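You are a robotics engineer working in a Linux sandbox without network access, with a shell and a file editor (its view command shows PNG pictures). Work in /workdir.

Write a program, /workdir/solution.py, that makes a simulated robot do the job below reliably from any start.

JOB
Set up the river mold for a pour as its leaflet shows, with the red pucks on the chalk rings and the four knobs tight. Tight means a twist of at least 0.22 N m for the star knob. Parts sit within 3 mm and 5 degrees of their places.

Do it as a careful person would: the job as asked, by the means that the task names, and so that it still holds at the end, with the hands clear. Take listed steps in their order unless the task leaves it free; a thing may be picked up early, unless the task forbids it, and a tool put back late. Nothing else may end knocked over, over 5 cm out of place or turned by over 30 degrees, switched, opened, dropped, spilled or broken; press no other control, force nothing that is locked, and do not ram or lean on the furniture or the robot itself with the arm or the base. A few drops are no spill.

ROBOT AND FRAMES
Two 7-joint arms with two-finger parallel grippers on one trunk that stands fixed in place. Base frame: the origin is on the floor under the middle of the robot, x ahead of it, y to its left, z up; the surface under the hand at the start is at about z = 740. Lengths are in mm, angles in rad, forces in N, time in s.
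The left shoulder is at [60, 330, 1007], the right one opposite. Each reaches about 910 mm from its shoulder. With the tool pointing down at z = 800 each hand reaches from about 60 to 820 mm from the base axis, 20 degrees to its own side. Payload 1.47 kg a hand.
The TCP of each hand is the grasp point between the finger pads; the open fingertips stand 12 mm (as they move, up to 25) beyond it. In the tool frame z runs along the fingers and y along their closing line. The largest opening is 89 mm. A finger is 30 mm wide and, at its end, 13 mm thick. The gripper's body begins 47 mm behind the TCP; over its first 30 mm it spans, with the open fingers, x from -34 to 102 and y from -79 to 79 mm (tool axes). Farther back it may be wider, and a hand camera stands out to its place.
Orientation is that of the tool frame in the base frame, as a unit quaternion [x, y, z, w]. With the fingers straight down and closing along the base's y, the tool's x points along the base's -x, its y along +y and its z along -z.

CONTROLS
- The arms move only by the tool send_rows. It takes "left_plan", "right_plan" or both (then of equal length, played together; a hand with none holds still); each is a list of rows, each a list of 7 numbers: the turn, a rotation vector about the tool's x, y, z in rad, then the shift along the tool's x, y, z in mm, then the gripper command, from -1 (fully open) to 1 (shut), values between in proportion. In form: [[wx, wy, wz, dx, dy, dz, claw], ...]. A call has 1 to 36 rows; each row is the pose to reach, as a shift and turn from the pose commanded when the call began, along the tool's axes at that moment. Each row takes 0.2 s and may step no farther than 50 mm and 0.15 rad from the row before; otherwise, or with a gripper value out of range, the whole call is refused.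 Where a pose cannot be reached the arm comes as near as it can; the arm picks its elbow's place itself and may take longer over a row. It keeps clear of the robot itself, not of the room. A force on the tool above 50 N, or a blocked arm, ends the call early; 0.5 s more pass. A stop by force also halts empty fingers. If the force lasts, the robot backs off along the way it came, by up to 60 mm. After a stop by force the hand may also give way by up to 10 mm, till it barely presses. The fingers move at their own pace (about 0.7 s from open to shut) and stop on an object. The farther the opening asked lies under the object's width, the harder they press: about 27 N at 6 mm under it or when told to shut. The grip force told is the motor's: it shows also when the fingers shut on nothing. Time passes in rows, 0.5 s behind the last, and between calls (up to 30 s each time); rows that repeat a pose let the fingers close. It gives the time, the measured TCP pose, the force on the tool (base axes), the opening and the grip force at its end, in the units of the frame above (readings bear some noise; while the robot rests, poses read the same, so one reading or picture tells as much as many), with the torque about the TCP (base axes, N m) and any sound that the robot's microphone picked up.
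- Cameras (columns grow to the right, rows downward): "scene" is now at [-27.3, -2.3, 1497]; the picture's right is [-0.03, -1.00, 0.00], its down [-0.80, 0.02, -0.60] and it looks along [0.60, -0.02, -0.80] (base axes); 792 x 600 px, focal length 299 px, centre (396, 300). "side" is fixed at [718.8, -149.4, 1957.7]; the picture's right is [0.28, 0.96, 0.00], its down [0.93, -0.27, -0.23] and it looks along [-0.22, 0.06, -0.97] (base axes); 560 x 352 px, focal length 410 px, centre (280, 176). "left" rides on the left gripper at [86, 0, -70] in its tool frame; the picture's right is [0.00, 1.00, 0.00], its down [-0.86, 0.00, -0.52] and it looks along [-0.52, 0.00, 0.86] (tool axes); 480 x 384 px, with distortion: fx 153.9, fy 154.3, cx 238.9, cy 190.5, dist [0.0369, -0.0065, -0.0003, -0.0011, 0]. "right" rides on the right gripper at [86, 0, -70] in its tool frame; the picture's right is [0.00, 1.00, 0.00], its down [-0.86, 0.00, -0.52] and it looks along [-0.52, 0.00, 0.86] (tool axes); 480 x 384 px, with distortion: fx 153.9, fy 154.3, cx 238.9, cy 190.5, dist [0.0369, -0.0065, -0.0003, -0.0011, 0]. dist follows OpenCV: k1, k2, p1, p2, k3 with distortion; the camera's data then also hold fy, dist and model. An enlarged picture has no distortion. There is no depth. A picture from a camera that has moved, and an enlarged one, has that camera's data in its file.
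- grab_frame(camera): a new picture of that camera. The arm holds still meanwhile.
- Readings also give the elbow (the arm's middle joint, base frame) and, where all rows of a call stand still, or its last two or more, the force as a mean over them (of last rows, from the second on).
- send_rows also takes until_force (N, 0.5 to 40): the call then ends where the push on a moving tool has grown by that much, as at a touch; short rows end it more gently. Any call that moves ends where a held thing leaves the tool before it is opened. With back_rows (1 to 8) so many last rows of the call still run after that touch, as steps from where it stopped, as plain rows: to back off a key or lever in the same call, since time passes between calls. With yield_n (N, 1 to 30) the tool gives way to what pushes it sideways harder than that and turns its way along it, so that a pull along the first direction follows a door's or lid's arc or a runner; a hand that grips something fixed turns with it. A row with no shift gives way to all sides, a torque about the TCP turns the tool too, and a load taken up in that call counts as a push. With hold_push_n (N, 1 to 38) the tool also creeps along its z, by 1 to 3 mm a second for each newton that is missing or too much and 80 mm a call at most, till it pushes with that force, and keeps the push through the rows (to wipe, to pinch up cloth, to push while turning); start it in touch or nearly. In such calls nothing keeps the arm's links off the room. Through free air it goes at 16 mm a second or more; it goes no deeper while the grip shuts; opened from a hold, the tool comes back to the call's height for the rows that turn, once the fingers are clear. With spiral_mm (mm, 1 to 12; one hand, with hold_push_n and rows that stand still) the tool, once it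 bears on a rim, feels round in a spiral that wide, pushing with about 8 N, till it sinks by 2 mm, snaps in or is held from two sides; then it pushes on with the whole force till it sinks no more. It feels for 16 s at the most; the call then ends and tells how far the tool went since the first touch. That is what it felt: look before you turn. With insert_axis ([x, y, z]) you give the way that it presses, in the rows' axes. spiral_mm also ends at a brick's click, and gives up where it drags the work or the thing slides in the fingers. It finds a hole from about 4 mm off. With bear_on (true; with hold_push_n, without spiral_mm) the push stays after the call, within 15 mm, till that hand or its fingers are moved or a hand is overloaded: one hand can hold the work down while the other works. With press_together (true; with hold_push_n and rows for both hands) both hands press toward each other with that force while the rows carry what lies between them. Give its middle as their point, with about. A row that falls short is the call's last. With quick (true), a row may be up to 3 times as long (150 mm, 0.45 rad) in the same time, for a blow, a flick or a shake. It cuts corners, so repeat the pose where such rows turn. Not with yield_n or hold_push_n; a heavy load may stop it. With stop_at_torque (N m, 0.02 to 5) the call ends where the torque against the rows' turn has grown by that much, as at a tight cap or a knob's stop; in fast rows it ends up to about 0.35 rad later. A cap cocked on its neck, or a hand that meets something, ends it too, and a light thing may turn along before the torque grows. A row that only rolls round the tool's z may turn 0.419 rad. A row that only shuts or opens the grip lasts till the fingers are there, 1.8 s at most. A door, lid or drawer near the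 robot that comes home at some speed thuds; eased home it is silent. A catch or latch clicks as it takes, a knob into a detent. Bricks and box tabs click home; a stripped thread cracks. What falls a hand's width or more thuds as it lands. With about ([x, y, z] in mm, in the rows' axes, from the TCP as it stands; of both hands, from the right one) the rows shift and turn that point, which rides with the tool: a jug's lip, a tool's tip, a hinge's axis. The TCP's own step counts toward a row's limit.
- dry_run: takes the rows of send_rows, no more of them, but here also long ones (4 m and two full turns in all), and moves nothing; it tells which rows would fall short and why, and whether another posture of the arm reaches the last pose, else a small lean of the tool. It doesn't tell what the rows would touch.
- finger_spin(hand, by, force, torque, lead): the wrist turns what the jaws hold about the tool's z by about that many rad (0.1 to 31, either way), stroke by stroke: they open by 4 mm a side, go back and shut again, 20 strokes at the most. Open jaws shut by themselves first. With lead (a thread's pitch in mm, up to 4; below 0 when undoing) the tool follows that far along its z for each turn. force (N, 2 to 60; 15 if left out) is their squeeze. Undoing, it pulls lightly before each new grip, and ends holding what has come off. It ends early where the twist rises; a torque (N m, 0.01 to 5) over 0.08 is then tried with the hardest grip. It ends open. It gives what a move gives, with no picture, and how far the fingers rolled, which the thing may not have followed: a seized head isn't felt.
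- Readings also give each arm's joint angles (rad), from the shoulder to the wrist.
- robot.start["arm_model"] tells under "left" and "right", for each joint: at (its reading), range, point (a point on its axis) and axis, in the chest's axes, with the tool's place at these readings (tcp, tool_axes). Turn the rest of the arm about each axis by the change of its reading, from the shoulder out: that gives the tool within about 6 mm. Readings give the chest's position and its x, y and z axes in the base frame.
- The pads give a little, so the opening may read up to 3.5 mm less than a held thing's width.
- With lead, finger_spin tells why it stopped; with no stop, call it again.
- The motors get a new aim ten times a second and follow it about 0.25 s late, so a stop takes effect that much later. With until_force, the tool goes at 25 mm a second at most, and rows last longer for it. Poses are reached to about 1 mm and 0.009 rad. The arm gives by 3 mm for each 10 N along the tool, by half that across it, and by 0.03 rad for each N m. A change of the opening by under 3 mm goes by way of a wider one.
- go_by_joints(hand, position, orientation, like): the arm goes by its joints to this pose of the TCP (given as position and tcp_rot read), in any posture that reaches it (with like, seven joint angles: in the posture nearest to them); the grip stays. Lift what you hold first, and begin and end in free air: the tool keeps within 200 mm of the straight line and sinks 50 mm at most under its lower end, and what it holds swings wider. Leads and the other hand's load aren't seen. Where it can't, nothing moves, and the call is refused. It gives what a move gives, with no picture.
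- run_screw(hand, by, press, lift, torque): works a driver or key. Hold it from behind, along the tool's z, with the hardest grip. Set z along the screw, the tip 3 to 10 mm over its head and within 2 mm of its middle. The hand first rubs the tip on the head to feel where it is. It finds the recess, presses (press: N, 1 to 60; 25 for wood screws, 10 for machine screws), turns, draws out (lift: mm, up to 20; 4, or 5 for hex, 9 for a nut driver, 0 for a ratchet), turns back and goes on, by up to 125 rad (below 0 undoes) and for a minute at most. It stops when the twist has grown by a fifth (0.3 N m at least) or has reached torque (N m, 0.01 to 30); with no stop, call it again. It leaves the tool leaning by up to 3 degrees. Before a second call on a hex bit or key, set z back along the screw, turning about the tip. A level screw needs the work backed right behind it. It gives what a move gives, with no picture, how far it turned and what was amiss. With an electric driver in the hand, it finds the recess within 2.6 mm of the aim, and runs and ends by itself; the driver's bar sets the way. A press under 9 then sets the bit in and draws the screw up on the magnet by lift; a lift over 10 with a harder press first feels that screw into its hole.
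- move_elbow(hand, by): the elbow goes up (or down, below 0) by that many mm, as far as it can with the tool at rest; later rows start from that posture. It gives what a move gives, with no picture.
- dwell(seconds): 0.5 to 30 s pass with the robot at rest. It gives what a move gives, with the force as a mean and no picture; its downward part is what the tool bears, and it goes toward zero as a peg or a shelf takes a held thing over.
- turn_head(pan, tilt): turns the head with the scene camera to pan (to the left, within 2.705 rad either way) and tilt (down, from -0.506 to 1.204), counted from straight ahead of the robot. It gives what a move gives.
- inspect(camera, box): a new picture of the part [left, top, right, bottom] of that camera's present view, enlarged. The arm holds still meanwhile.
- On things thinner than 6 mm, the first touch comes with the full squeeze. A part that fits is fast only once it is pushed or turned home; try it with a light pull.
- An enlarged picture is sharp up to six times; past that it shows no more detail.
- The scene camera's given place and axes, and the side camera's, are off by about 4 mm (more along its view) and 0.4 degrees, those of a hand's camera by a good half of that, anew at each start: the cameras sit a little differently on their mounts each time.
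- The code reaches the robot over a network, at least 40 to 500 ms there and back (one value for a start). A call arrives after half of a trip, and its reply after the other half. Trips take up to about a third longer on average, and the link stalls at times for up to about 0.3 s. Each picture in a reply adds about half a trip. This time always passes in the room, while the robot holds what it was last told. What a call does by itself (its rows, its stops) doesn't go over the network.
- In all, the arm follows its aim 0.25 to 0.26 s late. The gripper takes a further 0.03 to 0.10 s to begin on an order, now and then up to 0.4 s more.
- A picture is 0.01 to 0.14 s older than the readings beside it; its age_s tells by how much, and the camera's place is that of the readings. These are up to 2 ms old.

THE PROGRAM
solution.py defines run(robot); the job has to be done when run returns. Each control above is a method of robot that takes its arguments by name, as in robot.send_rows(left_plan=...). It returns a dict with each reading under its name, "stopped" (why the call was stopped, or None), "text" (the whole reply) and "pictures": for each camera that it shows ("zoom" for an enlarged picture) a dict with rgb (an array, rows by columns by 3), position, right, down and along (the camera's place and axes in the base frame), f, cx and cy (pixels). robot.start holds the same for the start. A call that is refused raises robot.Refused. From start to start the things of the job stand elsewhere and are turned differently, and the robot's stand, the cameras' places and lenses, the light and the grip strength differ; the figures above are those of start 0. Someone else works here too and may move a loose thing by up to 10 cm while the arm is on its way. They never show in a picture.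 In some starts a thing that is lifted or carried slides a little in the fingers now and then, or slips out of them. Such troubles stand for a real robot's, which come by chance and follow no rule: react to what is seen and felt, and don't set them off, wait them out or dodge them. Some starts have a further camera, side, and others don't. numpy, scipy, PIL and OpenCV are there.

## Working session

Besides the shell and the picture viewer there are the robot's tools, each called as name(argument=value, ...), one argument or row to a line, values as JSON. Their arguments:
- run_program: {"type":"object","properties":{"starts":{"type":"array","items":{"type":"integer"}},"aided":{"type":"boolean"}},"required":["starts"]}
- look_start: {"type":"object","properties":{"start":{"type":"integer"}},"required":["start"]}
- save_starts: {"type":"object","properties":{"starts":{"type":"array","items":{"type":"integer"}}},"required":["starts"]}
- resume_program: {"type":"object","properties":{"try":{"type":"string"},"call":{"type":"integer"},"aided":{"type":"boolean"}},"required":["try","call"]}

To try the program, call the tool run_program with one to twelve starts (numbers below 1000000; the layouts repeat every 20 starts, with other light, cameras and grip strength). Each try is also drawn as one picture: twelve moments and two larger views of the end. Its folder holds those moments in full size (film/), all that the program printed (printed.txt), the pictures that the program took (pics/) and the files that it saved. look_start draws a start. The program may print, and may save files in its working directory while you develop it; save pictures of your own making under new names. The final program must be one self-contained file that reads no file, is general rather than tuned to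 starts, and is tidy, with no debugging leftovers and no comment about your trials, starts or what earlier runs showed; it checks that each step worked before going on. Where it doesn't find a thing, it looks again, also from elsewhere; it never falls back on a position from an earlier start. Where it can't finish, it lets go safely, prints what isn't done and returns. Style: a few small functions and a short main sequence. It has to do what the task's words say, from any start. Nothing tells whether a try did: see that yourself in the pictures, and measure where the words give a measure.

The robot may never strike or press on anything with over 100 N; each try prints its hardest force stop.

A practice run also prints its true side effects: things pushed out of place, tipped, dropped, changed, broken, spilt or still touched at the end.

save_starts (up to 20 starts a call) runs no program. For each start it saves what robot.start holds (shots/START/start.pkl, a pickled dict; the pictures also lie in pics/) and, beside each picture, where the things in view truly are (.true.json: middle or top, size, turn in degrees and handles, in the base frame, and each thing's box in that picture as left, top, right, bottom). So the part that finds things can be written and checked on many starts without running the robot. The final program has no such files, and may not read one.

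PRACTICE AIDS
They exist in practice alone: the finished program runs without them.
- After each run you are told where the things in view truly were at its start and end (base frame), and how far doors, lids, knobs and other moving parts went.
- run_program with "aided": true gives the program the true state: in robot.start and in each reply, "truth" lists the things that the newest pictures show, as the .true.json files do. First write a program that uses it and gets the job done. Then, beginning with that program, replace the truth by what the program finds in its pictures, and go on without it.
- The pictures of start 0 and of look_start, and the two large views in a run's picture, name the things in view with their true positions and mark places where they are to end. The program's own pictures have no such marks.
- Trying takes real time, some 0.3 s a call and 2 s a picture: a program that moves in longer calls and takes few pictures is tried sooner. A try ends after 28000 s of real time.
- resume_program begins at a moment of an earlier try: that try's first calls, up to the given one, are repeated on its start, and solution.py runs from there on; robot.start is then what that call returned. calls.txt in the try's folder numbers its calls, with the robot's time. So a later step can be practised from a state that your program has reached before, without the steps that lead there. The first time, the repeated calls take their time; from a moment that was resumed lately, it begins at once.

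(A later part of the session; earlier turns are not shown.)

```bash
cd /workdir && cat src/c_arm.py src/d_bench.py
```

```text
# ---------------------------------------------------------------- the robot

class Trouble(Exception):
    """A step did not work."""


HAND_CAMERA = pose((85.6, 0, -70), (0, -0.5440, 0)) @ flat(yaw=PI / 2)
UPPER_ARM, FOREARM, WRIST_SIDE, WRIST_DROP = 297.7, 351.2, 76.0, 247.0
OPEN = 89.0


def tip_beyond(opening):
    """How far the fingertips stand beyond the TCP."""
    return np.interp(opening, (0, 18, 36, 53, 71, 89), (24.8, 25.2, 24.5, 23.2, 19.8, 12.5))


def hand_boxes(opening):
    """The gripper as pairs of corners in the tool frame; the camera comes last."""
    inner, tip = opening / 2, tip_beyond(opening)
    finger = [(15, 0, 13, 40, 0), (16, -2, 17, 52, 38), (16, 0, 32, 72, 50)]
    boxes = [((-x, side * (inner + y0), tip - z0), (x, side * (inner + y1), tip - z1))
             for x, y0, y1, z0, z1 in finger for side in (-1, 1)]
    return boxes + [((-7, -87, -95), (7, 87, -46)), ((-30, -50, -150), (30, 50, -49)),
                    ((-42, -42, -290), (42, 42, -100)), ((-68, -30, -160), (-30, 30, -78)),
                    ((50, -20, -130), (104, 20, -54))]


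@functools.lru_cache(maxsize=64)
def hand_points(opening):
    """Points on the gripper's underside and on its edges."""
    points = []
    for index, (low, high) in enumerate(hand_boxes(opening)):
        pitch = 4 if index < 2 else 8
        x, y = np.meshgrid(*[np.linspace(a, b, int(abs(b - a) / pitch) + 2) for a, b in zip(low[:2], high[:2])])
        points.append(np.c_[x.ravel(), y.ravel(), np.full(x.size, high[2])])
        points += [[(a, b, z) for a in (low[0], high[0]) for b in np.linspace(low[1], high[1], 3)]
                   for z in np.arange(low[2], high[2], 20)]
    return np.vstack(points)


def pointing_down(position, yaw):
    """The tool pose with the fingers straight down and the hand camera toward the yaw."""
    return flat(*position, yaw) @ pose(turn=(PI, 0, 0))


def backed(tool, by):
    """The tool drawn back by that much, as steeply upward as the fingers let it."""
    way = UP - tool[2, 1] * tool[:3, 1]
    return pose(by * way / norm(way)) @ tool


class Camera:
    def __init__(self, robot, name):
        self.robot, self.name = robot, name
        self.lens = robot.start["pictures"][name]
        self.mount, self.white = np.eye(4), np.full(3, 210.0)

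    def shoot(self, frame, points):
        """An enlarged picture that holds the points, with the camera at about that frame."""
        size = np.array(self.lens["rgb"].shape[1::-1])
        local = carry_points(inverse(frame), points)
        rays = np.clip(local[:, :2] / np.maximum(local[:, 2:], 1), -1.7, 1.7)
        rays *= 1 + self.lens.get("dist", [0])[0] * np.minimum(norm(rays), 1.2)[:, None] ** 2
        pixels = np.clip(rays * self.lens["f"] + (self.lens["cx"], self.lens["cy"]), 0, size)
        low, high = pixels.min(axis=0), pixels.max(axis=0)
        half = np.maximum((high - low) / 2, size / 12)
        middle = np.clip((low + high) / 2, half, size - half)
        reply = self.robot.inspect(camera=self.name, box=[int(v) for v in (*(middle - half), *(middle + half))])
        DBG.pic(self.name, reply)  #DBG
        return Picture(reply["pictures"]["zoom"], self.mount, self.white)


class Arm:
    def __init__(self, robot, side):
        self.robot, self.side = robot, side
        self.sign = 1 if side == "left" else -1
        self.shoulder = np.array([60.0, 330.0 * self.sign, 1007.0])
        self.camera = Camera(robot, side)
        self.opening, self.parked, self.task = OPEN, False, None
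        self.read(robot.start)

    def read(self, reply):
        DBG.reply(self, reply)  #DBG
        self.pose = pose(reply[self.side + "_position"], Rotation.from_quat(reply[self.side + "_tcp_rot"]).as_rotvec())
        self.width = reply[self.side + "_width"]
        self.force = np.array(reply.get(self.side + "_mean force", reply[self.side + "_wrist_force"]))
        self.elbow = np.array(reply[self.side + "_elbow"])
        self.stopped, self.text = reply["stopped"], reply["text"]

    def rows(self, steps, **options):
        claw = float(np.clip(1 - 2 * self.opening / OPEN, -1, 1))
        plan = [[*map(float, step[3:]), *map(float, step[:3]), claw] for step in steps]
        self.read(self.robot.send_rows(**{self.side + "_plan": plan}, **options))

    def move(self, target, pace=25.0, **options):
        """Goes straight to the target; tells whether it got there without a stop."""
        step = offset(self.pose, target)
        count = min(int(max(norm(step[:3]) / pace, norm(step[3:]) / 0.1)) + 1, 36)
        self.rows([step * (i + 1) / count for i in range(count)], **options)
        return not self.stopped

    def open_to(self, opening):
        self.opening = opening
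        self.rows([np.zeros(6)])

    def posture(self, target, slack=10.0):
        """The joint angles, with the elbow on top, that reach the target; None if it is out of reach."""
        axis = target[:3, 2]
        toward = target[:3, 3] - WRIST_DROP * axis - self.shoulder
        azimuth = math.atan2(toward[1], toward[0])
        radial = np.array([math.cos(azimuth), math.sin(azimuth), 0])
        ahead = radial - (radial @ axis) * axis
        wrist = toward - WRIST_SIDE * ahead / norm(ahead)
        span = norm(wrist)
        roll = math.atan2(target[:3, 1] @ ahead, target[:3, 0] @ ahead)
        if not 200 < span < UPPER_ARM + FOREARM - slack or abs(roll) > PI - 0.2:
            return None
        lift = math.acos((UPPER_ARM ** 2 + span ** 2 - FOREARM ** 2) / (2 * UPPER_ARM * span))
        bend = math.acos((span ** 2 - UPPER_ARM ** 2 - FOREARM ** 2) / (2 * UPPER_ARM * FOREARM))
        shoulder, elbow = math.atan2(wrist @ radial, wrist[2]) - lift - 0.177, bend + 0.4
        return np.array([-self.sign * azimuth, shoulder, 0, elbow, 0,
                         PI - shoulder - elbow - math.asin(axis @ radial), self.sign * roll])

    def drawn_in(self, target):
        """The target, moved toward the shoulder and turned as far as it takes to reach it."""
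        inward = (self.shoulder - target[:3, 3]) * (1, 1, 0)
        for distance, turn in itertools.product(range(0, 400, 3), (0, 0.1, -0.1, 0.25)):
            nearer = pose(inward / norm(inward) * distance) @ target @ flat(yaw=turn)
            if self.posture(nearer, 8) is not None:
                return nearer
        raise Trouble("a place is out of reach")

    def between(self, start, end, share):
        """A pose on the arc round the shoulder from start to end."""
        ends = []
        for frame in (start, end):
            x, y, z = frame[:3, 3] - self.shoulder
            local = flat(yaw=-math.atan2(y, x)) @ frame
            tilt = Rotation.align_vectors([local[:3, 2]], [-UP])[0].as_rotvec()
            ends.append(np.array([math.atan2(y, x), math.hypot(x, y), z, yaw_of(pose(turn=-tilt) @ local), *tilt]))
        azimuth, radius, z, yaw, *tilt = ends[0] + share * (ends[1] - ends[0])
        return flat(*self.shoulder, azimuth) @ pose((radius, 0, z), tilt) @ pointing_down((0, 0, 0), yaw)

    def swing(self, target):
        """Goes to the target by the joints, in legs, from and to free air."""
        start, self.parked = self.pose, False
        legs = int(norm(target[:3, 3] - start[:3, 3]) / 450) + 1
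        for leg in range(legs):
            goal = self.drawn_in(self.between(start, target, (leg + 1) / legs))
            try:
                self.read(self.robot.go_by_joints(hand=self.side, position=goal[:3, 3].tolist(),
                                                  orientation=Rotation.from_matrix(goal[:3, :3]).as_quat().tolist(),
                                                  like=self.posture(goal, 0).tolist()))
            except self.robot.Refused:
                DBG.say('REFUSED swing', self.pose[:3, 3], self.pose[:3, 2], goal[:3, 3], goal[:3, 2], self.posture(goal, 0))  #DBG
                if self.move(self.drawn_in(self.between(start, target, (leg + 0.5) / legs))):
                    self.move(goal)
            if self.stopped:
                return False
        return True

    def look(self, points):
        picture = self.camera.shoot(self.pose @ HAND_CAMERA, points)
        self.pose = picture.given @ inverse(HAND_CAMERA)
        picture.arm_solids = self.solids()
        return picture

    def solids(self):
        """What the arm hides from a camera."""
        wrist = carry_points(self.pose, (0, 0, -WRIST_DROP))
        forearm = pose(self.elbow, Rotation.align_vectors([wrist - self.elbow], [UP])[0].as_rotvec())
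        return [box(self.pose, *corners) for corners in hand_boxes(self.width)] + [
            box(forearm, (-55, -55, -50), (55, 55, norm(wrist - self.elbow) + 30))]


# ---------------------------------------------------------------- the bench

WORK_AREA = ((250, 900), (-780, 620))
STUDS = [(x, y) for y in (75, -75) for x in (90, -90)]
SAFE_Z = TABLE + 123
SURE = 0.6


class Part:
    def __init__(self, shape, frame):
        self.shape, self.frame, self.is_seated = shape, frame, False

    def corners(self, margin=0.0):
        return self.shape.corners(self.frame, margin)


class Bench:
    """What is known of the mold and of the parts, and the ways to look at them."""

    def __init__(self, robot):
        self.robot = robot
        self.arms = [Arm(robot, "left"), Arm(robot, "right")]
        self.head, self.head_frame = Camera(robot, "scene"), None
        self.plate, self.studs, self.leaflet, self.parts = None, [], None, []
        self.last_seen, self.setbacks = {}, collections.Counter()

    @property
    def mold(self):
        return self.plate.frame

    def things(self, but=None):
        return [thing for thing in (self.plate, *self.studs, *self.parts) if thing is not but]

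    def solids(self, but=None):
        return [thing.shape.solid(thing.frame) for thing in self.things(but)]

    def clearance(self, points, but=None):
        """How far the points keep from the things on the table and from the leaning leaflet."""
        low, high = points.min(axis=0) - ROOMY, points.max(axis=0) + ROOMY
        near = [t for t in self.things(but)
                if norm(np.clip(t.frame[:3, 3], low, high) - t.frame[:3, 3]) < math.hypot(*t.shape.half, t.shape.height)]
        return min([t.shape.clearance(t.frame, points) for t in near] + [self.leaflet_clearance(points)])

    def leaflet_clearance(self, points):
        if self.leaflet is None:
            return ROOMY
        along, behind, above = carry_points(inverse(self.leaflet), points).T
        return min(ROOMY, np.maximum(np.abs(along) - 215, 0.5 * above - 0.87 * (behind + 22)).min())

    def aloft(self, tool, load=()):
        """The tool's pose straight above, where the hand and its load (points in its frame) clear everything."""
        points = np.vstack([[(x, 0, 25) for x in (-15, 15)], *load])
        return raised(tool, max(0, SAFE_Z - carry_points(tool, points)[:, 2].min()))

    def way_is_clear(self, arm, start, end, load=()):
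        points = np.vstack([hand_points(60), *load])
        return all(self.leaflet_clearance(carry_points(arm.drawn_in(arm.between(start, end, share)), points)) > 15
                   for share in np.linspace(0.1, 0.9, 9))

    def rise(self, arm, load=()):
        """Lifts the hand till it and its load are clear of everything; tells whether nothing stopped it."""
        top = self.aloft(arm.pose, load)
        height = top[2, 3] - arm.pose[2, 3]
        if height < 3:
            return True
        if arm.posture(top, 8) is None and height > 50 and not arm.move(raised(arm.pose, 45)):
            return False
        return arm.move(arm.drawn_in(top))

    def park(self, *arms):
        for arm in arms or self.arms:
            if not arm.parked and not arm.task:
                self.rise(arm)
                arm.parked = arm.swing(pointing_down((250, 560 * arm.sign, 1000), 0))

    def head_view(self, points):
        picture = self.head.shoot(self.head_frame, points)
        picture.frame, picture.arm_solids = self.head_frame, [solid for arm in self.arms for solid in arm.solids()]
        return picture

    def look_around(self, site, radius):
        """Pictures of a site on the table from two sides with a hand camera, and with the head."""
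        points = [(site[0] + x, site[1] + y, TABLE + 20) for x, y in circle(radius, count=8)]
        arm, other = sorted(self.arms, key=lambda arm: norm(arm.shoulder[:2] - site[:2]))
        self.park(other)
        self.rise(arm)
        pictures = []
        for turn in (PI / 2, -PI / 2):
            x, y = site[:2] - arm.shoulder[:2]
            arm.swing(pointing_down((*site[:2], TABLE + 240), math.atan2(y, x) + turn))
            pictures.append(arm.look(points))
        self.park(arm)
        return pictures + [self.head_view(points)]

    def survey_views(self):
        self.park()
        (x0, x1), (y0, y1) = WORK_AREA
        return [self.head_view(list(itertools.product((x0, x1), (y - 30, y + (y1 - y0) / 3 + 30), (TABLE, TABLE + 45))))
                for y in np.linspace(y0, y1, 4)[:-1]]

    def find_plate(self):
        """Finds the base plate with the head, turning it further if need be."""
        for pan in (-0.1, 0.2, -0.4):
            self.robot.turn_head(pan=pan, tilt=0.93)
            self.head_frame = Picture(self.robot.grab_frame(camera="scene")["pictures"]["scene"]).given
            pictures = self.survey_views()
            guesses = candidates(PLATE, pictures, ((330, 720), (-400, 300)), TABLE + PLATE.height)[:2]
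            fits = [fit(PLATE, guess @ flat(yaw=yaw), (3, 3, 3, 0.005, 0.005, 0.02), pictures)
                    for guess in guesses for yaw in (0, PI)]
            frame, share = max(fits, key=lambda entry: entry[1], default=(None, 0))
            if share > SURE:
                self.plate = Part(PLATE, flat(*frame[:2, 3], TABLE + PLATE.height, yaw_of(frame)))
                return
        raise Trouble("the base plate is not to be seen")

    def plate_views(self, arm):
        """The hand camera's given pose and the plate as seen from it, with the wrist turned four ways."""
        views = []
        toward = self.mold[:3, 3] - arm.shoulder
        for turn in (2.4, 0.8, -0.8, -2.4):
            yaw = math.atan2(toward[1], toward[0]) + turn
            arm.swing(pointing_down(self.mold[:3, 3] + (0, 0, 150), yaw))
            picture = arm.look(self.plate.corners(15))
            frame, share = fit(PLATE, self.mold, (5, 5, 4, 0.006, 0.006, 0.015), [picture])
            frame, share = fit(PLATE, frame, (1.5, 1.5, 1.5, 0.005, 0.005, 0.005), [picture])
            DBG.fit('cal', PLATE, frame, share, [picture], arm.solids())  #DBG
            if share > SURE:
                views.append((picture.given, inverse(picture.frame) @ frame))
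                white = np.median(top_colours(PLATE, frame, [picture]), axis=0) * arm.camera.white
        if len(views) < 3:
            raise Trouble(f"the {arm.side} hand camera does not show the base plate")
        arm.camera.white = white
        self.park(arm)
        return views

    def calibrate(self):
        """Works out where the plate truly is and how the cameras sit on their mounts."""
        views = [self.plate_views(arm) for arm in self.arms]
        reading, mounting = np.repeat([0.5, 0.0015], 3), np.repeat([2.0, 0.0035], 3)

        def misses(x):
            mold = self.mold @ flat(x[0], x[1], 0, x[2])
            return np.concatenate([offset(nudged(given, mount), mold @ inverse(seen)) / reading
                                   for mount, own in zip((x[3:9], x[9:]), views) for given, seen in own]
                                  + [x[3:9] / mounting, x[9:] / mounting])

        x = least_squares(misses, np.zeros(15), x_scale=np.r_[1, 1, 0.003, mounting, mounting]).x
        DBG.say('calibration', x * np.r_[1, 1, 1000, 1, 1, 1, 1000, 1000, 1000, 1, 1, 1, 1000, 1000, 1000], misses(x).reshape(-1, 6).std(0))  #DBG
        self.plate.frame = self.mold @ flat(x[0], x[1], 0, x[2])
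        for arm, mount in zip(self.arms, (x[3:9], x[9:])):
            arm.camera.mount = nudged(np.eye(4), mount)
        self.studs = [Part(shape, self.mold @ flat(x, y, shape.height)) for x, y in STUDS for shape in (STUD, NUT)]
        picture = self.head_view(self.plate.corners(25))
        for spread in ((6, 6, 5, 0.008, 0.008, 0.012), (2, 2, 4, 0.01, 0.01, 0.005)):
            frame, share = fit(PLATE, self.mold, spread, [picture], self.solids(self.plate))
            picture.frame = self.head_frame = self.mold @ inverse(frame) @ picture.frame
        DBG.fit('head', PLATE, self.mold, share, [picture], self.solids(self.plate))  #DBG
        DBG.say('mold', self.mold[:3, 3], yaw_of(self.mold), 'head', offset(picture.given, self.head_frame) * [1, 1, 1, 1000, 1000, 1000])  #DBG
        if share < SURE:
            raise Trouble("the head camera does not show the base plate")
        self.head.white = np.median(top_colours(PLATE, self.mold, [picture]), axis=0) * self.head.white

    def is_free(self, shape, frame, but=None, room=-3):
        """Whether a part could be there with that much room beside it."""
        points, outward = carry_points(frame, shape.skin[:, :3]), shape.skin[:, 3:] @ frame[:3, :3].T
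        sides = (points[:, 2] > points[:, 2].min() + 3) & (np.abs(outward[:, 2]) < 0.5)
        return all(self.clearance((points + by * outward)[sides], but) > 0 for by in np.arange(room, -4, -7))

    def search(self, shape, pictures, area):
        """The poses, best first, of parts of this shape that stand on the table and are not known yet."""
        solids, found, count = self.solids(), [], self.missing(shape)
        guesses = candidates(shape, pictures, area, TABLE + shape.height)
        guesses = (guess for guess in guesses if self.is_free(shape, guess))
        for guess in itertools.islice(guesses, count + 6):
            frame, share = settle(shape, guess, pictures, solids)
            if shape is LONG_WALL:
                side = max((frame, frame @ flat(yaw=PI)), key=lambda way: spot_contrast(shape, way, pictures, solids))
                frame, share = settle(shape, side, pictures, solids)
            found.append((likeness(shape, frame, share, pictures, solids), frame))
        DBG.say('search', shape.name, ' '.join(f'{q:.2f}({g[0,3]:.0f},{g[1,3]:.0f},{np.degrees(yaw_of(g)):.0f})' for q, g in sorted(found, key=lambda entry: -entry[0])[:count + 3]))  #DBG
        return [frame for sureness, frame in sorted(found, key=lambda entry: -entry[0]) if sureness > SURE]

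    def survey(self):
        """Looks over the table with the head: forgets the parts that have gone, and adds those that stand on it."""
        pictures = self.survey_views()
        if self.leaflet is None:
            x, y = self.mold[:2, 3]
            feet = candidates(LEAFLET_FOOT, pictures, ((x + 200, x + 420), (y - 250, y + 250)), TABLE)
            self.leaflet = next((foot @ flat(yaw=PI) for foot in feet if abs(yaw_of(foot) - PI / 2) < 0.4), None)
        for part in [part for part in self.parts if not part.is_seated or part.shape in (SLAB, PUCK, LEVEL)]:
            self.review(part, pictures)
        for shape in KIT:
            self.add_standing(shape, pictures, WORK_AREA)

    def review(self, part, pictures):
        """Notes it if the pictures show that a part has been moved."""
        solids = self.solids(part)
        rim = carry_points(part.frame, np.c_[part.shape.rim.data, np.zeros(part.shape.rim.n)])
        frame, share = settle(part.shape, part.frame, pictures, solids)
        DBG.say('review', part.shape.name, 'seated' if part.is_seated else 'loose', np.any([picture.sees(rim, solids) for picture in pictures], axis=0).mean().round(2), round(share, 2), six(offset(part.frame, frame)))  #DBG
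        if np.any([picture.sees(rim, solids) for picture in pictures], axis=0).mean() > 0.7:
            if share < 0.3:
                self.forget(part, part.frame)
            elif share > SURE and apart(frame, part.frame) > 2.5:
                part.frame, part.is_seated = frame, False

    def forget(self, part, frame):
        self.parts = [other for other in self.parts if other is not part]
        self.last_seen[part.shape] = frame[:2, 3]

    def loose(self, shape):
        return [part for part in self.parts if part.shape is shape and not part.is_seated]

    def missing(self, shape):
        return KIT[shape] - sum(part.shape is shape for part in self.parts)

    def add_standing(self, shape, pictures, area):
        for frame in self.search(shape, pictures, area) if self.missing(shape) else ():
            if self.missing(shape) and self.is_free(shape, frame):
                self.parts.append(Part(shape, frame))

    def locate(self, shape, pictures, site, radius):
        """The likeliest pose of a part that lies near the site, and how sure that is."""
        solids, rated = self.solids(), []
        for score, guess in hunt(shape, pictures, self.things(), site, radius):
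            for frame in (guess, shape.flipped(guess)):
                for play in (2.5, 1.0):
                    frame, share = fit(shape, frame, (play, play, play, *0.8 * play / shape.levers), pictures, solids)
                skin = carry_points(frame, np.vstack([shape.skin[:, :3], shape.points]))
                gap = min(self.clearance(skin), skin[:, 2].min() - TABLE)
                marks = spot_contrast(shape, frame, pictures, [*solids, shape.solid(frame)]) if shape in (SLAB, LEVEL) else 0
                rated.append((share * (1 + min(marks, 0.3)) + 0.4 * score - 0.03 * max(0, abs(gap) - 3), share, frame))
                DBG.rated = rated  #DBG
        _, share, frame = max(rated, key=lambda entry: entry[0])
        return at_rest(shape, frame), share

    def add_fallen(self, shape, pictures, site):
        """Adds a part that lies near the site in any pose, if a closer look bears it out."""
        frame, sureness = self.locate(shape, pictures, site, 220)
        DBG.fit('far', shape, frame, sureness, pictures, self.solids())  #DBG
        if sureness > 0.25:
            site = (frame @ shape.middle)[:2, 3]
            pictures = self.look_around(site, norm(shape.half) + 40)
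            frame, sureness = self.locate(shape, pictures, site, 25)
            DBG.fit('near', shape, frame, sureness, pictures, self.solids())  #DBG
            DBG.say('hunted', shape.name, round(sureness, 2), (frame @ shape.middle)[:3, 3], round(tilt_of(frame), 2), DBG.k)  #DBG
            if sureness > 0.5:
                self.parts.append(Part(shape, frame))

    def find(self, shape):
        """Looks with the hand cameras for parts that the head does not show: where one was last, then all over."""
        last = self.last_seen.get(shape, carry_points(self.mold, (160, 0, 0))[:2])
        sites = sorted(np.array(list(itertools.product((400, 660), (-560, -280, 0, 280, 500))), float), key=lambda site: norm(site - last))
        for site in [last, *sites]:
            if self.missing(shape):
                pictures = self.look_around(site, 220)
                self.add_standing(shape, pictures, site[:, None] + (-220, 220))
            if self.missing(shape):
                self.add_fallen(shape, pictures, site)

    def take_stock(self):
        self.survey()
        for shape in KIT:
            self.find(shape)

    def register(self, arm, pictures):
        """Corrects the arm's pose, and that of its pictures, by where these show the base plate."""
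        spread = (0.7, 0.7, 0.7, 0.002, 0.002, 0.002)
        frame, share = fit(PLATE, self.mold, spread, pictures, self.solids(self.plate))
        DBG.fit('reg', PLATE, frame, share, pictures, self.solids(self.plate))  #DBG
        if share > 0.4:
            correction = self.mold @ inverse(frame)
            arm.pose = correction @ arm.pose
            for picture in pictures:
                picture.frame = correction @ picture.frame
```

```bash
cd /workdir && cat src/e_1plan.py
```

```text
# ---------------------------------------------------------------- choosing a move

GROOVE, POCKET, WALL_TOP, THREAD = 6.0, 5.5, 38.0, 7.0
SLAB_GAP = 17.5
LEANS = (0.25, 0.5, 0.75, 0.9)
MEETING = (430, 0, TABLE + 190)


class Seat:
    """A place for a part. It is let go at the landing; the last entry mm of its way there are narrow."""

    def __init__(self, frame, entry=0.0, shift=(0, 0, 0), play=(3, 3, 5)):
        self.frame, self.entry, self.landing, self.play = frame, entry, frame @ pose(shift), np.array(play)

    def has(self, part, slack=1.0):
        """Whether the part is in this place."""
        shift = carry_points(inverse(self.frame), part.frame[:3, 3])
        turn = wrap(yaw_of(part.frame) - yaw_of(self.frame), part.shape.period) if part.shape.is_long else 0
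        return norm(shift / self.play) < slack and max(abs(turn), tilt_of(part.frame)) < 0.06


def seats_for(bench, shape):
    """Where the leaflet shows the parts of this shape."""
    mold, sides = bench.mold, (1, -1)
    if shape is LONG_WALL:
        return [Seat(mold @ flat(66 * s, 0, WALL_TOP, s * PI / 2), GROOVE) for s in sides]
    if shape is SHORT_WALL:
        return [Seat(mold @ flat(0, 136 * s, WALL_TOP), shape.height) for s in sides]
    if shape is SLAB:
        return [Seat(mold @ flat(36.4 * s, 0, 22, s * PI / 2), WALL_TOP, (0, SLAB_GAP, 0), (2.8, 1.5, 6)) for s in sides]
    if shape is PUCK:
        slabs = [nudged(seat.frame, sum((offset(seat.frame, part.frame) for part in bench.parts if part.shape is SLAB
                                         and seat.has(part, 3)), np.zeros(6)) * (0.5, 0.5, 0, 0, 0, 0.5))
                 for seat in seats_for(bench, SLAB)]
        return [Seat(slab @ flat(x, -8.3, 22), WALL_TOP - 22, play=(2, 2, 6)) for slab in slabs for x in (75, -75)]
    if shape is BAR:
        return [Seat(mold @ flat(0, 75 * s, 60), STUD.height - 44) for s in sides]
    if shape is KNOB:
        return [Seat(mold @ flat(x, y, 80), STUD.height - 60 - THREAD, (0, 0, THREAD), (5, 5, 5)) for x, y in STUDS]
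    return [Seat(mold @ flat(-93, 0, shape.height - POCKET), POCKET - 2.5, (0, 0, 2.5))]


def empty_seats(bench, shape):
    seated = [part for part in bench.parts if part.shape is shape and part.is_seated]
    return [seat for seat in seats_for(bench, shape) if not any(seat.has(part, 5) for part in seated)]


class Hold:
    """A way to grip a part: the fingertips' pose in its frame, its width there, and how deep they reach."""

    def __init__(self, tips, width, depth, cost=0.0):
        self.tool, self.width, self.depth, self.cost = tips @ pose((0, 0, -tip_beyond(width))), width, depth, cost


def top_hold(width, depth, x=0.0, y=0.0, yaw=0.0, lean=0.0, cost=0.0):
    tips = flat(x, y, -depth, yaw) @ pose((11 * math.sin(lean), 0, 15 * math.sin(lean)), (PI, 0, 0))
    return Hold(tips @ pose(turn=(0, lean, 0)), width, depth, cost + 8 * lean)


def holds_for(shape, lean=0.0):
    """Holds from the top. A lean is for far parts, and for the level, so that the knuckles pass the knobs."""
    def depth(upright):
        return min(shape.height - 3, 28) if lean else upright

    if shape in WALLS:
        return [top_hold(12, depth(24), x, 0, yaw, lean, abs(x) / 12) for x in (0, 15, -15, 30, -30) for yaw in (0, PI)]
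    if shape is SLAB:
        return [top_hold(width, depth(deep), x, width / 2 - 23.4, yaw, lean, abs(x) / 30 + (17 - deep) / 3)
                for x, width in ((30, 46.7), (42, 46.5), (56, 46.4), (-36, 37), (-44, 35))
                for yaw in (0, PI) for deep in (17, 12)]
    if shape is BAR:
        return [top_hold(26, depth(12.5), x, lean=lean, cost=abs(x) / 12) for x in (0, 20, -20, 40, -40)]
    if shape is KNOB:
        return [top_hold(35, depth(13), yaw=yaw, lean=lean) for yaw in np.arange(6) * PI / 15]
    if shape is PUCK:
        return [top_hold(26, depth(13), x, lean=lean, cost=abs(x) / 3) for x in (0, 4, -4)]
    return [top_hold(26, 10.5, lean=lean or 0.43)]


def touches_for(shape):
    """Holds that only bear on one of the part's broad faces, to drag it."""
    rolls, rise = ((PI / 2, -PI / 2), shape.half[1]) if shape in WALLS else ((0, PI), shape.height / 2)
    return [Hold(shape.middle @ pose(turn=(roll, 0, 0)) @ pointing_down((0, 0, rise), yaw), 50 * shape.is_long, 0)
            for roll in rolls for yaw in (PI / 2, -PI / 2)]


def side_holds(shape):
    """Holds on a long part that lies on its side; they leave its middle to the other hand."""
    depth = min(2 * shape.half[1] - 3, 20)
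    return [Hold(shape.middle @ pose((x, side * (shape.half[1] - depth), 0), (side * PI / 2, 0, 0)) @ flat(yaw=yaw),
                 shape.height, depth) for x in (45, -45) for side in (1, -1) for yaw in (0, PI)]


def turning_holds(shape, leans):
    """Holds on the middle of a round part, about which the hand turns it up."""
    return [Hold(shape.middle @ flat(yaw=yaw) @ pose(turn=(PI, 0, 0)) @ pose(turn=(0, lean, 0)) @ pose((0, 0, past)),
                 holds_for(shape)[0].width, 22, (5 - past) / 2)
            for yaw in np.arange(0, shape.period or 0.1, 0.32) for lean in leans for past in (5, 3, 1.5, 0)]


def same_ways(shape, frame):
    """The poses in which the shape looks as it does in this one."""
    ways = [frame @ flat(yaw=yaw) for yaw in np.arange(0, 2 * PI - 0.01, shape.period or PI / 18)]
    return ways + [shape.flipped(way) for way in ways if shape in TWO_FACED and tilt_of(frame) > 1]


class Stance:
    """An arm's hold on a part at one place, with the opening at which the fingers pass and what it costs."""

    def __init__(self, bench, arm, part, frame, hold, plays):
        self.arm, self.frame, self.hold, self.cost = arm, frame, hold, math.inf
        self.tool = frame @ hold.tool
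        joints = arm.posture(raised(self.tool, 35), 9) if self.tool[2, 2] < (-0.45 if hold.depth else -0.99) else None
        if joints is None or abs(joints[6]) > PI - 0.4:
            return
        self.roll = joints[6]
        for play in plays:
            points = carry_points(self.tool, hand_points(hold.width + 2 * play))
            room = bench.clearance(points, part) if points[:, 2].min() > TABLE + 1.5 else 0
            cost = 4 * max(0, 5 - min(room, play)) ** 2 / 9 + max(0, 10 - room) / 10
            if room > 1 and cost < self.cost:
                self.cost, self.opening = cost, hold.width + 2 * play
        self.cost += 0.5 * (arm.posture(raised(self.tool, 60), 35) is None) + 5 * abs(self.tool[2, 1])


class Move:
    """Takes a part from one stance to another: at a seat, at a free spot, or by the other hand, which
    carries it to one of the onward spots."""

    def __init__(self, part, pick, place, seat, onward=()):
        self.part, self.pick, self.place, self.seat = part, pick, place, seat
        self.arm, self.hold, self.in_hand, self.onward = pick.arm, pick.hold, None, onward
        facing = place.tool[0, 0] if part.shape not in (LONG_WALL, SLAB) else 1
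        self.cost = pick.cost + place.cost + self.hold.cost + 0.25 * abs(pick.roll - place.roll) + 0.7 * (1 - facing)

    @property
    def load(self):
        return self.part.shape.corners(inverse(self.hold.tool))


def stances(bench, arm, part, frame, hold, plays=(7, 5, 3)):
    """The arm's stances with this hold on a part in this pose."""
    found = [Stance(bench, arm, part, way, hold, plays) for way in same_ways(part.shape, frame)]
    return [stance for stance in found if stance.cost < math.inf]


def moves_to(bench, parts, seats, holds):
    """The moves, best first, that take one of the parts to one of the seats."""
    moves = []
    for arm, hold in itertools.product(bench.arms, holds):
        picks = [(part, pick) for part in parts for pick in stances(bench, arm, part, part.frame, hold)]
        for seat in seats if picks else ():
            for place in stances(bench, arm, parts[0], seat.landing, hold, (2.6,)):
                moves += [Move(part, pick, place, seat) for part, pick in picks
                          if hold.depth or abs(wrap(yaw_of(pick.frame) - yaw_of(place.frame))) < 0.15]
    return sorted(moves, key=lambda move: move.cost)


def free_spots(bench, part):
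    """Places in and around the mold where the part can stand for a while with room about it."""
    shape, spots = part.shape, []
    if shape in WALLS:
        spots += [(0, y, 0, yaw) for y in ((0,) if shape is LONG_WALL else (-50, 0, 50)) for yaw in (PI / 2, -PI / 2)]
    spots += [(x, y * side, -PLATE.height, yaw) for x in (-70, 0, 70) for y in (225, 290) for side in (1, -1)
              for yaw in ((0, PI / 2, PI) if shape.is_long else (0,))]
    for x, y, z, yaw in spots:
        frame = bench.mold @ flat(x, y, z + shape.height, yaw)
        if bench.is_free(shape, frame, part, 18):
            yield Seat(frame)


def spots_beside(bench, part):
    """Places nearby to which the part can be dragged."""
    for angle in np.arange(8) * PI / 4:
        for distance in (8, 16, 24, 32, 40):
            frame = flat(distance * math.cos(angle), distance * math.sin(angle)) @ part.frame
            if not bench.is_free(part.shape, frame, part, 3 * (distance > 8)):
                break
            if distance in (24, 40):
                yield Seat(frame)


@contextlib.contextmanager
def supposing(part, frame):
    home, part.frame = part.frame, frame
    yield
    part.frame = home


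def useful(part, spots, onward):
    """The spots, best first, from which there are onward moves for the part."""
    costs = {}
    for spot in list(spots):
        with supposing(part, spot.frame):
            costs[spot] = min((move.cost for move in onward()), default=math.inf)
    return sorted((spot for spot in costs if costs[spot] < math.inf), key=costs.get)


def offers(bench, part, spots):
    """Moves that hold out a long part which lies on its side, so that its top faces the other hand."""
    for arm, hold in itertools.product(bench.arms, side_holds(part.shape)):
        frame = pose(MEETING, (-arm.sign * PI / 4, 0, 0)) @ pointing_down((0, 0, 0), 0) @ inverse(hold.tool)
        for pick in stances(bench, arm, part, part.frame, hold) if tilt_of(frame) < 1 else ():
            yield Move(part, pick, Stance(bench, arm, part, frame, hold, (7,)), None, spots)


def turns_up(bench, part, spots):
    """Moves that set a fallen round part upright, or on its side if it lies on its top."""
    shape = part.shape
    if tilt_of(part.frame) < 2.2:
        spots = [Seat(spot.frame, shift=(0, 0, 6)) for spot in spots[:4]]
        return moves_to(bench, [part], spots, turning_holds(shape, (-0.6, -0.3, 0, 0.3, 0.6, 0.9, 1.05)))
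    spots = [Seat(flat(*spot.frame[:2, 3], TABLE + shape.half[0] + 4, yaw) @ pose(turn=(0, tilt, 0))
                  @ inverse(shape.middle)) for spot in spots[:2] for yaw in np.arange(4) * PI / 2 for tilt in (1.5, 1.75)]
    return moves_to(bench, [part], spots, turning_holds(shape, (2.5, 2.65, 2.8)))


def has_toppled(part):
    return tilt_of(part.frame) > (0.7 if part.shape.is_long else 0.1)


def detours(bench, part):
    """Lists of moves, the plainest first, that bring the part to where a hand can take it to a seat."""
    shape, seats = part.shape, empty_seats(bench, part.shape)
    spots = useful(part, free_spots(bench, part), lambda: moves_to(bench, [part], seats, holds_for(shape)))

    def lifts(places):
        if has_toppled(part):
            return (offers if shape.is_long else turns_up)(bench, part, spots)
        return moves_to(bench, [part], places, holds_for(shape))

    yield lifts(spots)
    if moves_to(bench, [part], [Seat(part.frame)], touches_for(shape)):
        for spot in useful(part, spots_beside(bench, part), lambda: lifts(seats + spots[:2])):
            yield moves_to(bench, [part], [spot], touches_for(shape))
    for lean in LEANS:
        yield moves_to(bench, [part], spots, holds_for(shape, lean))


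def direct_moves(bench, parts):
    """Lists of moves to the seats; a slab that lies in the mold already is drawn against its wall."""
    shape = parts[0].shape
    seats = empty_seats(bench, shape)
    for part, seat in itertools.product(parts, seats):
        if shape is SLAB and Seat(seat.frame, play=(8, 25, 8)).has(part):
            yield moves_to(bench, [part], [Seat(seat.frame, shift=(0, -2.5, 0))], touches_for(SLAB))
    yield moves_to(bench, [part for part in parts if not has_toppled(part)], seats, holds_for(shape))


def first_move(bench, *lists):
    """The best move with a clear way, from the first list that has one; after setbacks, not always the same."""
    for moves in itertools.chain(*lists):
        for move in sorted(moves, key=lambda move: move.cost + bench.setbacks[move.part.shape] * random.random()):
            load = move.load
            if bench.way_is_clear(move.arm, bench.aloft(move.pick.tool, load), bench.aloft(move.place.tool, load), load):
                return move
    return None


def within_reach(bench, part):
    return any(stances(bench, arm, part, part.frame, hold)
               for lean in (0, *LEANS) for hold in holds_for(part.shape, lean) for arm in bench.arms)


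def choose_move(bench, shape):
    """The next move for a part of this shape or, if that would shut in another part, for that one."""
    parts = bench.loose(shape)
    if not parts:
        raise Trouble(f"a {shape.name} is not to be found")
    move = first_move(bench, direct_moves(bench, parts), *[detours(bench, part) for part in parts])
    if move is None:
        raise Trouble(f"no hand finds a way to bring a {shape.name} to its place")
    with supposing(move.part, move.place.frame):
        shut_in = [part for part in bench.parts if not part.is_seated and part is not move.part
                   and apart(part.frame, move.place.frame) < 320 and not within_reach(bench, part)]
    return first_move(bench, *[detours(bench, part) for part in shut_in if within_reach(bench, part)]) or move
```

```bash
cd /workdir && cat src/e_2handle.py src/f_main.py src/x3.py; cat dev/sum.sh dev/log.sh dev/ed.py dev/m.py dev/st.py
```

```text
# ---------------------------------------------------------------- handling a part

TWIST, PITCH = 0.32, 1.25


def travel(bench, arm, target, load=()):
    """Takes the hand up and over to above the target, with the other hand out of the way."""
    bench.park(*[other for other in bench.arms if other is not arm])
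    above = bench.aloft(target, load)
    if not bench.rise(arm, load):
        raise Trouble("a hand was stopped as it rose")
    if not len(load) and not bench.way_is_clear(arm, arm.pose, above):
        bench.park(arm)
    if not arm.swing(above):
        raise Trouble("a hand was stopped on its way")


def sight(bench, arm, part, play):
    """Makes sure, with the hand camera, that the part is still where it was seen."""
    picture = arm.look(part.corners(8 + 3 * play))
    frame, share = settle(part.shape, part.frame, [picture], bench.solids(part), play)
    DBG.fit('sight', part.shape, frame, share, [picture], bench.solids(part))  #DBG
    DBG.say('sight', part.shape.name, round(share, 2), six(offset(part.frame, frame)), DBG.k)  #DBG
    if share < (0.45 if part.shape.is_long and not has_toppled(part) else 0.3):
        raise Trouble(f"a {part.shape.name} is not where it was")
    part.frame = frame


def holding(move):
    return move.arm.opening == 0 and abs(move.arm.width - move.hold.width + 1) < 5


def grasp(bench, move):
    """Brings the fingers round the part, from above it, and shuts them."""
    arm, part, hold = move.arm, move.part, move.hold
    part.frame = move.pick.frame
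    arm.open_to(move.pick.opening + 6)
    sight(bench, arm, part, 3.0)
    arm.move(backed(part.frame @ hold.tool, hold.depth + 8), until_force=5)
    sight(bench, arm, part, 1.5)
    arm.open_to(move.pick.opening)
    arm.move(part.frame @ hold.tool, until_force=4)
    DBG.say('at grasp', six(offset(part.frame @ hold.tool, arm.pose)))  #DBG
    if arm.stopped and offset(arm.pose, part.frame @ hold.tool)[2] > 3:
        raise Trouble(f"the fingers did not get down to a {part.shape.name}")
    arm.open_to(0)
    DBG.say('width', arm.width)  #DBG
    arm.task, move.in_hand = move, inverse(hold.tool)
    if not holding(move):
        raise Trouble(f"the fingers missed a {part.shape.name}")


def pick_up(bench, move):
    travel(bench, move.arm, backed(move.pick.tool, move.hold.depth + 8))
    grasp(bench, move)
    if not move.arm.move(raised(move.arm.pose, 25), pace=8):
        raise Trouble(f"a {move.part.shape.name} did not come along with the hand")


def measure(bench, arm, part, anchor, play, yaws=()):
    """Fits the part to pictures of the hand camera and the head; the anchor gives the guess of its pose."""
    shape, part.frame = part.shape, anchor()
    pictures = [arm.look(bench.plate.corners(8)), arm.look(part.corners(14))]
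    bench.register(arm, pictures)
    pictures = [pictures[1], bench.head_view(part.corners(14))]
    size, fits = shape.half[0], []
    for play, yaw in [(play, 0), (5, 0), *[(3, yaw) for yaw in yaws]]:
        turns = (0.0007, play / size, 0.4 * play / size) if shape.is_long else (0.002, 0.002, 0.04 * play * shape.period + 0.001)
        fits.append(fit(shape, anchor() @ flat(yaw=yaw), (play, play, play, *turns), pictures, bench.solids(part)))
    part.frame, share = max(fits, key=lambda entry: entry[1] + 0.05 * (entry is fits[0]))
    DBG.fit('watch', part.shape, part.frame, share, pictures, bench.solids(part))  #DBG
    DBG.note = f'{fits[0][1]:.2f} {share:.2f} moved {six(offset(anchor(), part.frame))} {DBG.k}'  #DBG
    return share


def watch(bench, move, play=1.0):
    """Measures how the part sits in the fingers; gives the height of its highest point over its landing."""
    arm, part = move.arm, move.part
    if not holding(move):
        raise Trouble(f"a {part.shape.name} has slipped from the fingers")
    measure(bench, arm, part, lambda: arm.pose @ move.in_hand, play)
    DBG.say('watch', DBG.note, 'off', six(offset(move.place.frame, part.frame)))  #DBG
    move.in_hand = inverse(arm.pose) @ part.frame
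    return (part.corners()[:, 2] - part.shape.corners(move.place.frame)[:, 2]).max()


def steer(move, height, pace=25.0):
    """Brings the held part to that height over its landing, or as far as it goes without a push."""
    move.arm.move(raised(move.place.frame, height) @ inverse(move.in_hand), pace, until_force=4)


def jiggle(move):
    """Bears lightly on the held part and moves it about its place, so that it finds its way in."""
    arm, frame, size = move.arm, move.part.frame, move.part.shape.half[0]
    level = raised(move.place.frame, frame[2, 3] - move.place.frame[2, 3])
    turns = np.arange(1, 31) / 30
    sway = 1.5 * np.sin(turns * PI) ** 0.5
    poses = [level @ flat(r * math.cos(a), r * math.sin(a), 0, min(r / size, 0.015) * math.sin(0.6 * a))
             for r, a in zip(sway, turns * 8 * PI)]
    arm.rows([offset(arm.pose, way @ inverse(move.in_hand)) for way in poses], hold_push_n=3.5,
             insert_axis=(-arm.pose[2, :3]).tolist())


def insert(bench, move):
    """Lowers the held part from above its seat into it; tells whether it went in."""
    for attempt in range(3):
        if attempt:
            jiggle(move)
            watch(bench, move)
        steer(move, -2, pace=3 if move.seat.entry < 20 else 25)
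        if watch(bench, move) < (min(2.6, move.seat.entry / 2) or 6):
            return True
    return False


def set_down(bench, move):
    """Carries the held part to its landing. Nothing guides a puck, so it is aimed again till it is on its ring."""
    is_aimed = move.part.shape is PUCK and move.seat.entry
    travel(bench, move.arm, move.place.tool, move.load)
    watch(bench, move, 2)
    for attempt in range(4):
        heights = [move.seat.entry + 6] * (not is_aimed or not attempt) + [4] * bool(is_aimed)
        for height in heights:
            steer(move, height)
            watch(bench, move)
        if insert(bench, move) and (not is_aimed or apart(move.part.frame, move.place.frame) < 1 + attempt / 4):
            return
    raise Trouble(f"a {move.part.shape.name} does not go into its place")


def let_go(move):
    arm = move.arm
    arm.open_to(move.place.opening)
    arm.task = None
    arm.move(backed(arm.pose, move.hold.depth + 12), pace=8)
    arm.move(raised(arm.pose, 25))


def hand_over(bench, offer):
    """Gives the held part to the other hand, which takes it from the top; gives that hand's move."""
    giver, part = offer.arm, offer.part
    travel(bench, giver, offer.place.tool, offer.load)
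    part.frame = giver.pose @ offer.in_hand
    move = first_move(bench, [[move for move in moves_to(bench, [part], offer.onward, holds_for(part.shape))
                               if move.arm is not giver and abs(move.pick.tool[0, 3] - giver.pose[0, 3]) > 55]])
    if move is None:
        raise Trouble(f"the other hand cannot take over a {part.shape.name}")
    move.arm.swing(backed(move.pick.tool, 160))
    move.arm.move(backed(move.pick.tool, 80))
    grasp(bench, move)
    let_go(offer)
    giver.move(backed(giver.pose, 80))
    return move


def drag(bench, move):
    """Draws a part along with the fingertips on its top."""
    arm, part, hold = move.arm, move.part, move.hold
    part.frame = move.pick.frame
    travel(bench, arm, move.pick.tool)
    arm.open_to(hold.width)
    arm.move(raised(part.frame @ hold.tool, 25), until_force=4)
    sight(bench, arm, part, 2.0)
    arm.move(raised(part.frame @ hold.tool, -3), until_force=3)
    step = offset(arm.pose, move.place.frame @ inverse(part.frame) @ arm.pose) * (1, 1, 0, 0, 0, 1)
    arm.rows([np.zeros(6)] * 3 + [step * (i + 1) / 12 for i in range(12)], hold_push_n=6)
    part.frame = move.place.frame
    arm.move(raised(arm.pose, 45), pace=10)


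def tighten(move):
    """Screws the held knob down till it resists with the twist asked for."""
    arm = move.arm
    for attempt in range(6):
        arm.read(arm.robot.finger_spin(hand=arm.side, by=31, force=15, torque=TWIST, lead=PITCH))
        arm.opening = arm.width
        DBG.say('spin', arm.pose[:3, 3], arm.stopped)  #DBG
        if arm.stopped:
            break
    if "twist" not in (arm.stopped or ""):
        raise Trouble("a knob does not get tight")


def check(bench, move):
    """Measures where the part has come to rest, and notes whether that is in its place."""
    part, level = move.part, move.seat.frame[2, 3]
    guess = raised(part.frame, level - move.seat.landing[2, 3])
    share = measure(bench, move.arm, part, lambda: guess, 1.5, (-0.42, 0.42) if part.shape is KNOB else ())
    DBG.say('check', DBG.note, 'off', six(offset(move.place.frame, part.frame)), 'at', part.frame[:3, 3])  #DBG
    if share < 0.4 or has_toppled(part):
        raise Trouble(f"a {part.shape.name} does not stand upright where it was let go")
    if abs(part.frame[2, 3] - level) < 5 and tilt_of(part.frame) < 0.06:
        part.frame = flat(*part.frame[:2, 3], level, yaw_of(part.frame))
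    part.is_seated = any(seat.has(part) for seat in empty_seats(bench, part.shape))


# ---------------------------------------------------------------- the job

MOST_MOVES, MOST_SETBACKS = 50, 12


def carry_out(bench, move):
    if move.hold.depth:
        pick_up(bench, move)
        if move.seat is None:
            move = hand_over(bench, move)
        set_down(bench, move)
        if move.part.shape is KNOB and move.seat.entry:
            tighten(move)
        let_go(move)
    else:
        drag(bench, move)
    check(bench, move)


def put_aside(bench, move):
    """Sets a held part down where it came from or, if it came from the other hand, on a free spot."""
    places = [move.pick] if move.pick.frame[2, 3] < SAFE_Z else [
        place for spot in free_spots(bench, move.part) for place in stances(bench, move.arm, move.part, spot.frame, move.hold)]
    for move.place in places[:1]:
        move.seat = Seat(move.place.frame)
        set_down(bench, move)


def recover(bench, move):
    """Empties the hands safely after a trouble, and looks over the table again."""
    site = move.arm.pose
    for task in sorted((arm.task for arm in bench.arms if arm.task), key=lambda task: task is move):
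        if holding(task) and not all(arm.task for arm in bench.arms):
            with contextlib.suppress(Trouble, bench.robot.Refused):
                put_aside(bench, task)
        site = task.arm.pose
        let_go(task)
    DBG.say('hand at', site[:3, 3])  #DBG
    bench.forget(move.part, site)
    bench.take_stock()


def next_shape(bench):
    """The first shape, in the leaflet's order, that still has an empty seat."""
    return next((shape for shape in list(KIT)[:STAGES] if empty_seats(bench, shape)), None)


def assemble(bench):
    """Seats one part after another, and looks over the table again once the pucks or all parts are in place."""
    for _ in range(MOST_MOVES):
        shape = next_shape(bench)
        if shape is None or sum(bench.setbacks.values()) > MOST_SETBACKS:
            return
        DBG.save(bench, shape.name)  #DBG
        move = choose_move(bench, shape)
        DBG.say('MOVE' if move.hold.depth else 'MOVE drag', move.part.shape.name, move.arm.side, move.part.frame[:3, 3], round(tilt_of(move.part.frame), 2), '->', move.place.frame[:3, 3], round(move.cost, 1))  #DBG
        try:
            carry_out(bench, move)
        except (Trouble, bench.robot.Refused) as trouble:
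            print(f"Trying again: {trouble}.")
            DBG.say('TROUBLE', trouble)  #DBG
            bench.setbacks[move.part.shape] += 1
            recover(bench, move)
        if shape in (PUCK, LEVEL) and next_shape(bench) is not shape:
            bench.take_stock()


def run(robot):
    bench = Bench(robot) if not RESUME else DBG.load(robot, RESUME)
    try:
        if not RESUME:
            bench.find_plate()
            bench.calibrate()
        bench.take_stock()
        assemble(bench)
    except (Trouble, robot.Refused) as trouble:
        print(f"Stopped: {trouble}.")
        DBG.say('GIVE UP', trouble)  #DBG
    DBG.save(bench, 'end')  #DBG
    bench.park()
    for shape, count in KIT.items():
        undone = count - sum(part.shape is shape and part.is_seated for part in bench.parts)
        if undone:
            print(f"Not done: {shape.name}, {undone} of {count} not in place.")

_pick_up, _seats_for, _run = pick_up, seats_for, run
DROPS = {}
def tighten(move): pass
def seats_for(bench, shape):
    s = _seats_for(bench, shape)
    return [Seat(x.landing, x.entry, play=(5, 5, 5)) for x in s] if shape is KNOB else s
def pick_up(bench, move):
    _pick_up(bench, move)
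    shape, arm, rng = move.part.shape, move.arm, DBG.rng
    if DROPS.get(shape) and move.seat and move.seat.entry and not has_toppled(move.part) and tilt_of(move.pick.frame) == 0 and (shape not in (KNOB, PUCK) or rng.random() < 0.6):
        DROPS[shape] -= 1
        bench.rise(arm, move.load)
        toward = (bench.mold[:3, 3] - arm.pose[:3, 3]) * (1, 1, 0) * rng.uniform(0, 0.4)
        turn = (rng.choice([-1, 1]) * rng.uniform(.2, .7), rng.uniform(-.1, .1), 0) if shape.is_long else (rng.uniform(-.4, .4), rng.uniform(-.6, .8), 0)
        arm.swing(pose(toward) @ raised(arm.pose, 15) @ pose(turn=turn))
        arm.open_to(OPEN); DBG.say('DROP', shape.name); arm.open_to(0)
        raise Trouble('dropped on purpose')
_take_stock = Bench.take_stock
def take_stock(self):
    _take_stock(self)
    for t in self.robot.grab_frame(camera='scene').get('truth', []):
        if 8 < t['tilt']: DBG.say('   TRUTH', t['name'], t['centre'], t['yaw'], 'tilt', t['tilt'])
Bench.take_stock = take_stock
def run(robot):
    DBG.rng = np.random.default_rng(int(abs(robot.start['right_position'][0] * 10 + robot.start['left_position'][1] * 1000)))
    if not RESUME:
        for s in KIT: DROPS[s] = int(DBG.rng.random() < (0.4 if s in WALLS else 0.5)) + (s is KNOB)
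    _run(robot)
#!/bin/bash
for d in /workdir/runs/$1*; do echo "== $(basename $d)"; grep -E "DROP|TROUBLE|hunted|GIVE|TRUTH|REFUSED|MOVE.*\] (0\.[1-9]|[1-9])[0-9.]* ->" $d/log.txt | grep -v "on purpose" | sed 's/  */ /g; s/^\[[0-9]*s //' | cut -c1-150; done
#!/bin/bash
d=$(ls -d /workdir/runs/$1 2>/dev/null || ls -d /workdir/runs/$1* | head -1); f=$d/log.txt; [ -f $f ] || f=$d/printed.txt
grep -v -e SAVED -e search $f | sed 's/stopped in row//; s/; the commanded pose is now the measured one//; s/  */ /g; s/the left tool went since the first touch/went/; s/the right tool went since the first touch/went/; s/it sank and bears again, or is held from two sides/sank/' | cut -c1-200
def sub(name, *pairs):
    p='/workdir/src/'+name; s=open(p).read()
    for a,b in zip(pairs[::2],pairs[1::2]):
        assert s.count(a)==1,(name,a,s.count(a))
        s=s.replace(a,b)
    open(p,'w').write(s)
def block(name, start, end, new):
    p='/workdir/src/'+name; s=open(p).read()
    i=s.index(start); j=s.index(end,i+1) if end else len(s)
    open(p,'w').write(s[:i]+new+s[j:])
import sys,glob,cv2,numpy as np
d=glob.glob(f'/workdir/runs/{sys.argv[1]}*')[0]
fs=[]
for a in sys.argv[2:]:
    if '-' in a and a[0].isdigit(): lo,hi=map(int,a.split('-')); ks=range(lo,hi+1)
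    elif a.isdigit(): ks=[int(a)]
    else: fs+=sorted(glob.glob(f'{d}/{a}')); continue
    for k in ks: fs+=glob.glob(f'{d}/d{k:03d}_*.jpg')
ims=[cv2.imread(f) for f in fs]; ims=[cv2.resize(i,(i.shape[1]*384//i.shape[0],384),interpolation=cv2.INTER_AREA) for i in ims]
rows=[[]];W=2000
for i in ims:
    if sum(x.shape[1] for x in rows[-1])+i.shape[1]>W and rows[-1]: rows.append([])
    rows[-1].append(i)
rows=[np.hstack(r) for r in rows]; W=max(r.shape[1] for r in rows)
cv2.imwrite('/workdir/dev/a.png',np.vstack([np.pad(r,((0,0),(0,W-r.shape[1]),(0,0))) for r in rows]))
import sys,glob,pickle,time,zlib,base64
exec(open('/workdir/solution.py').read())
DBG.say=lambda *a:0
class R: pass
def state(g):
    f=sorted(glob.glob('/workdir/runs/'+g),key=lambda s:int(s.split('_')[-1][:-4]))[-1]
    return DBG.load(R(),base64.b64encode(zlib.compress(open(f,'rb').read())))
```

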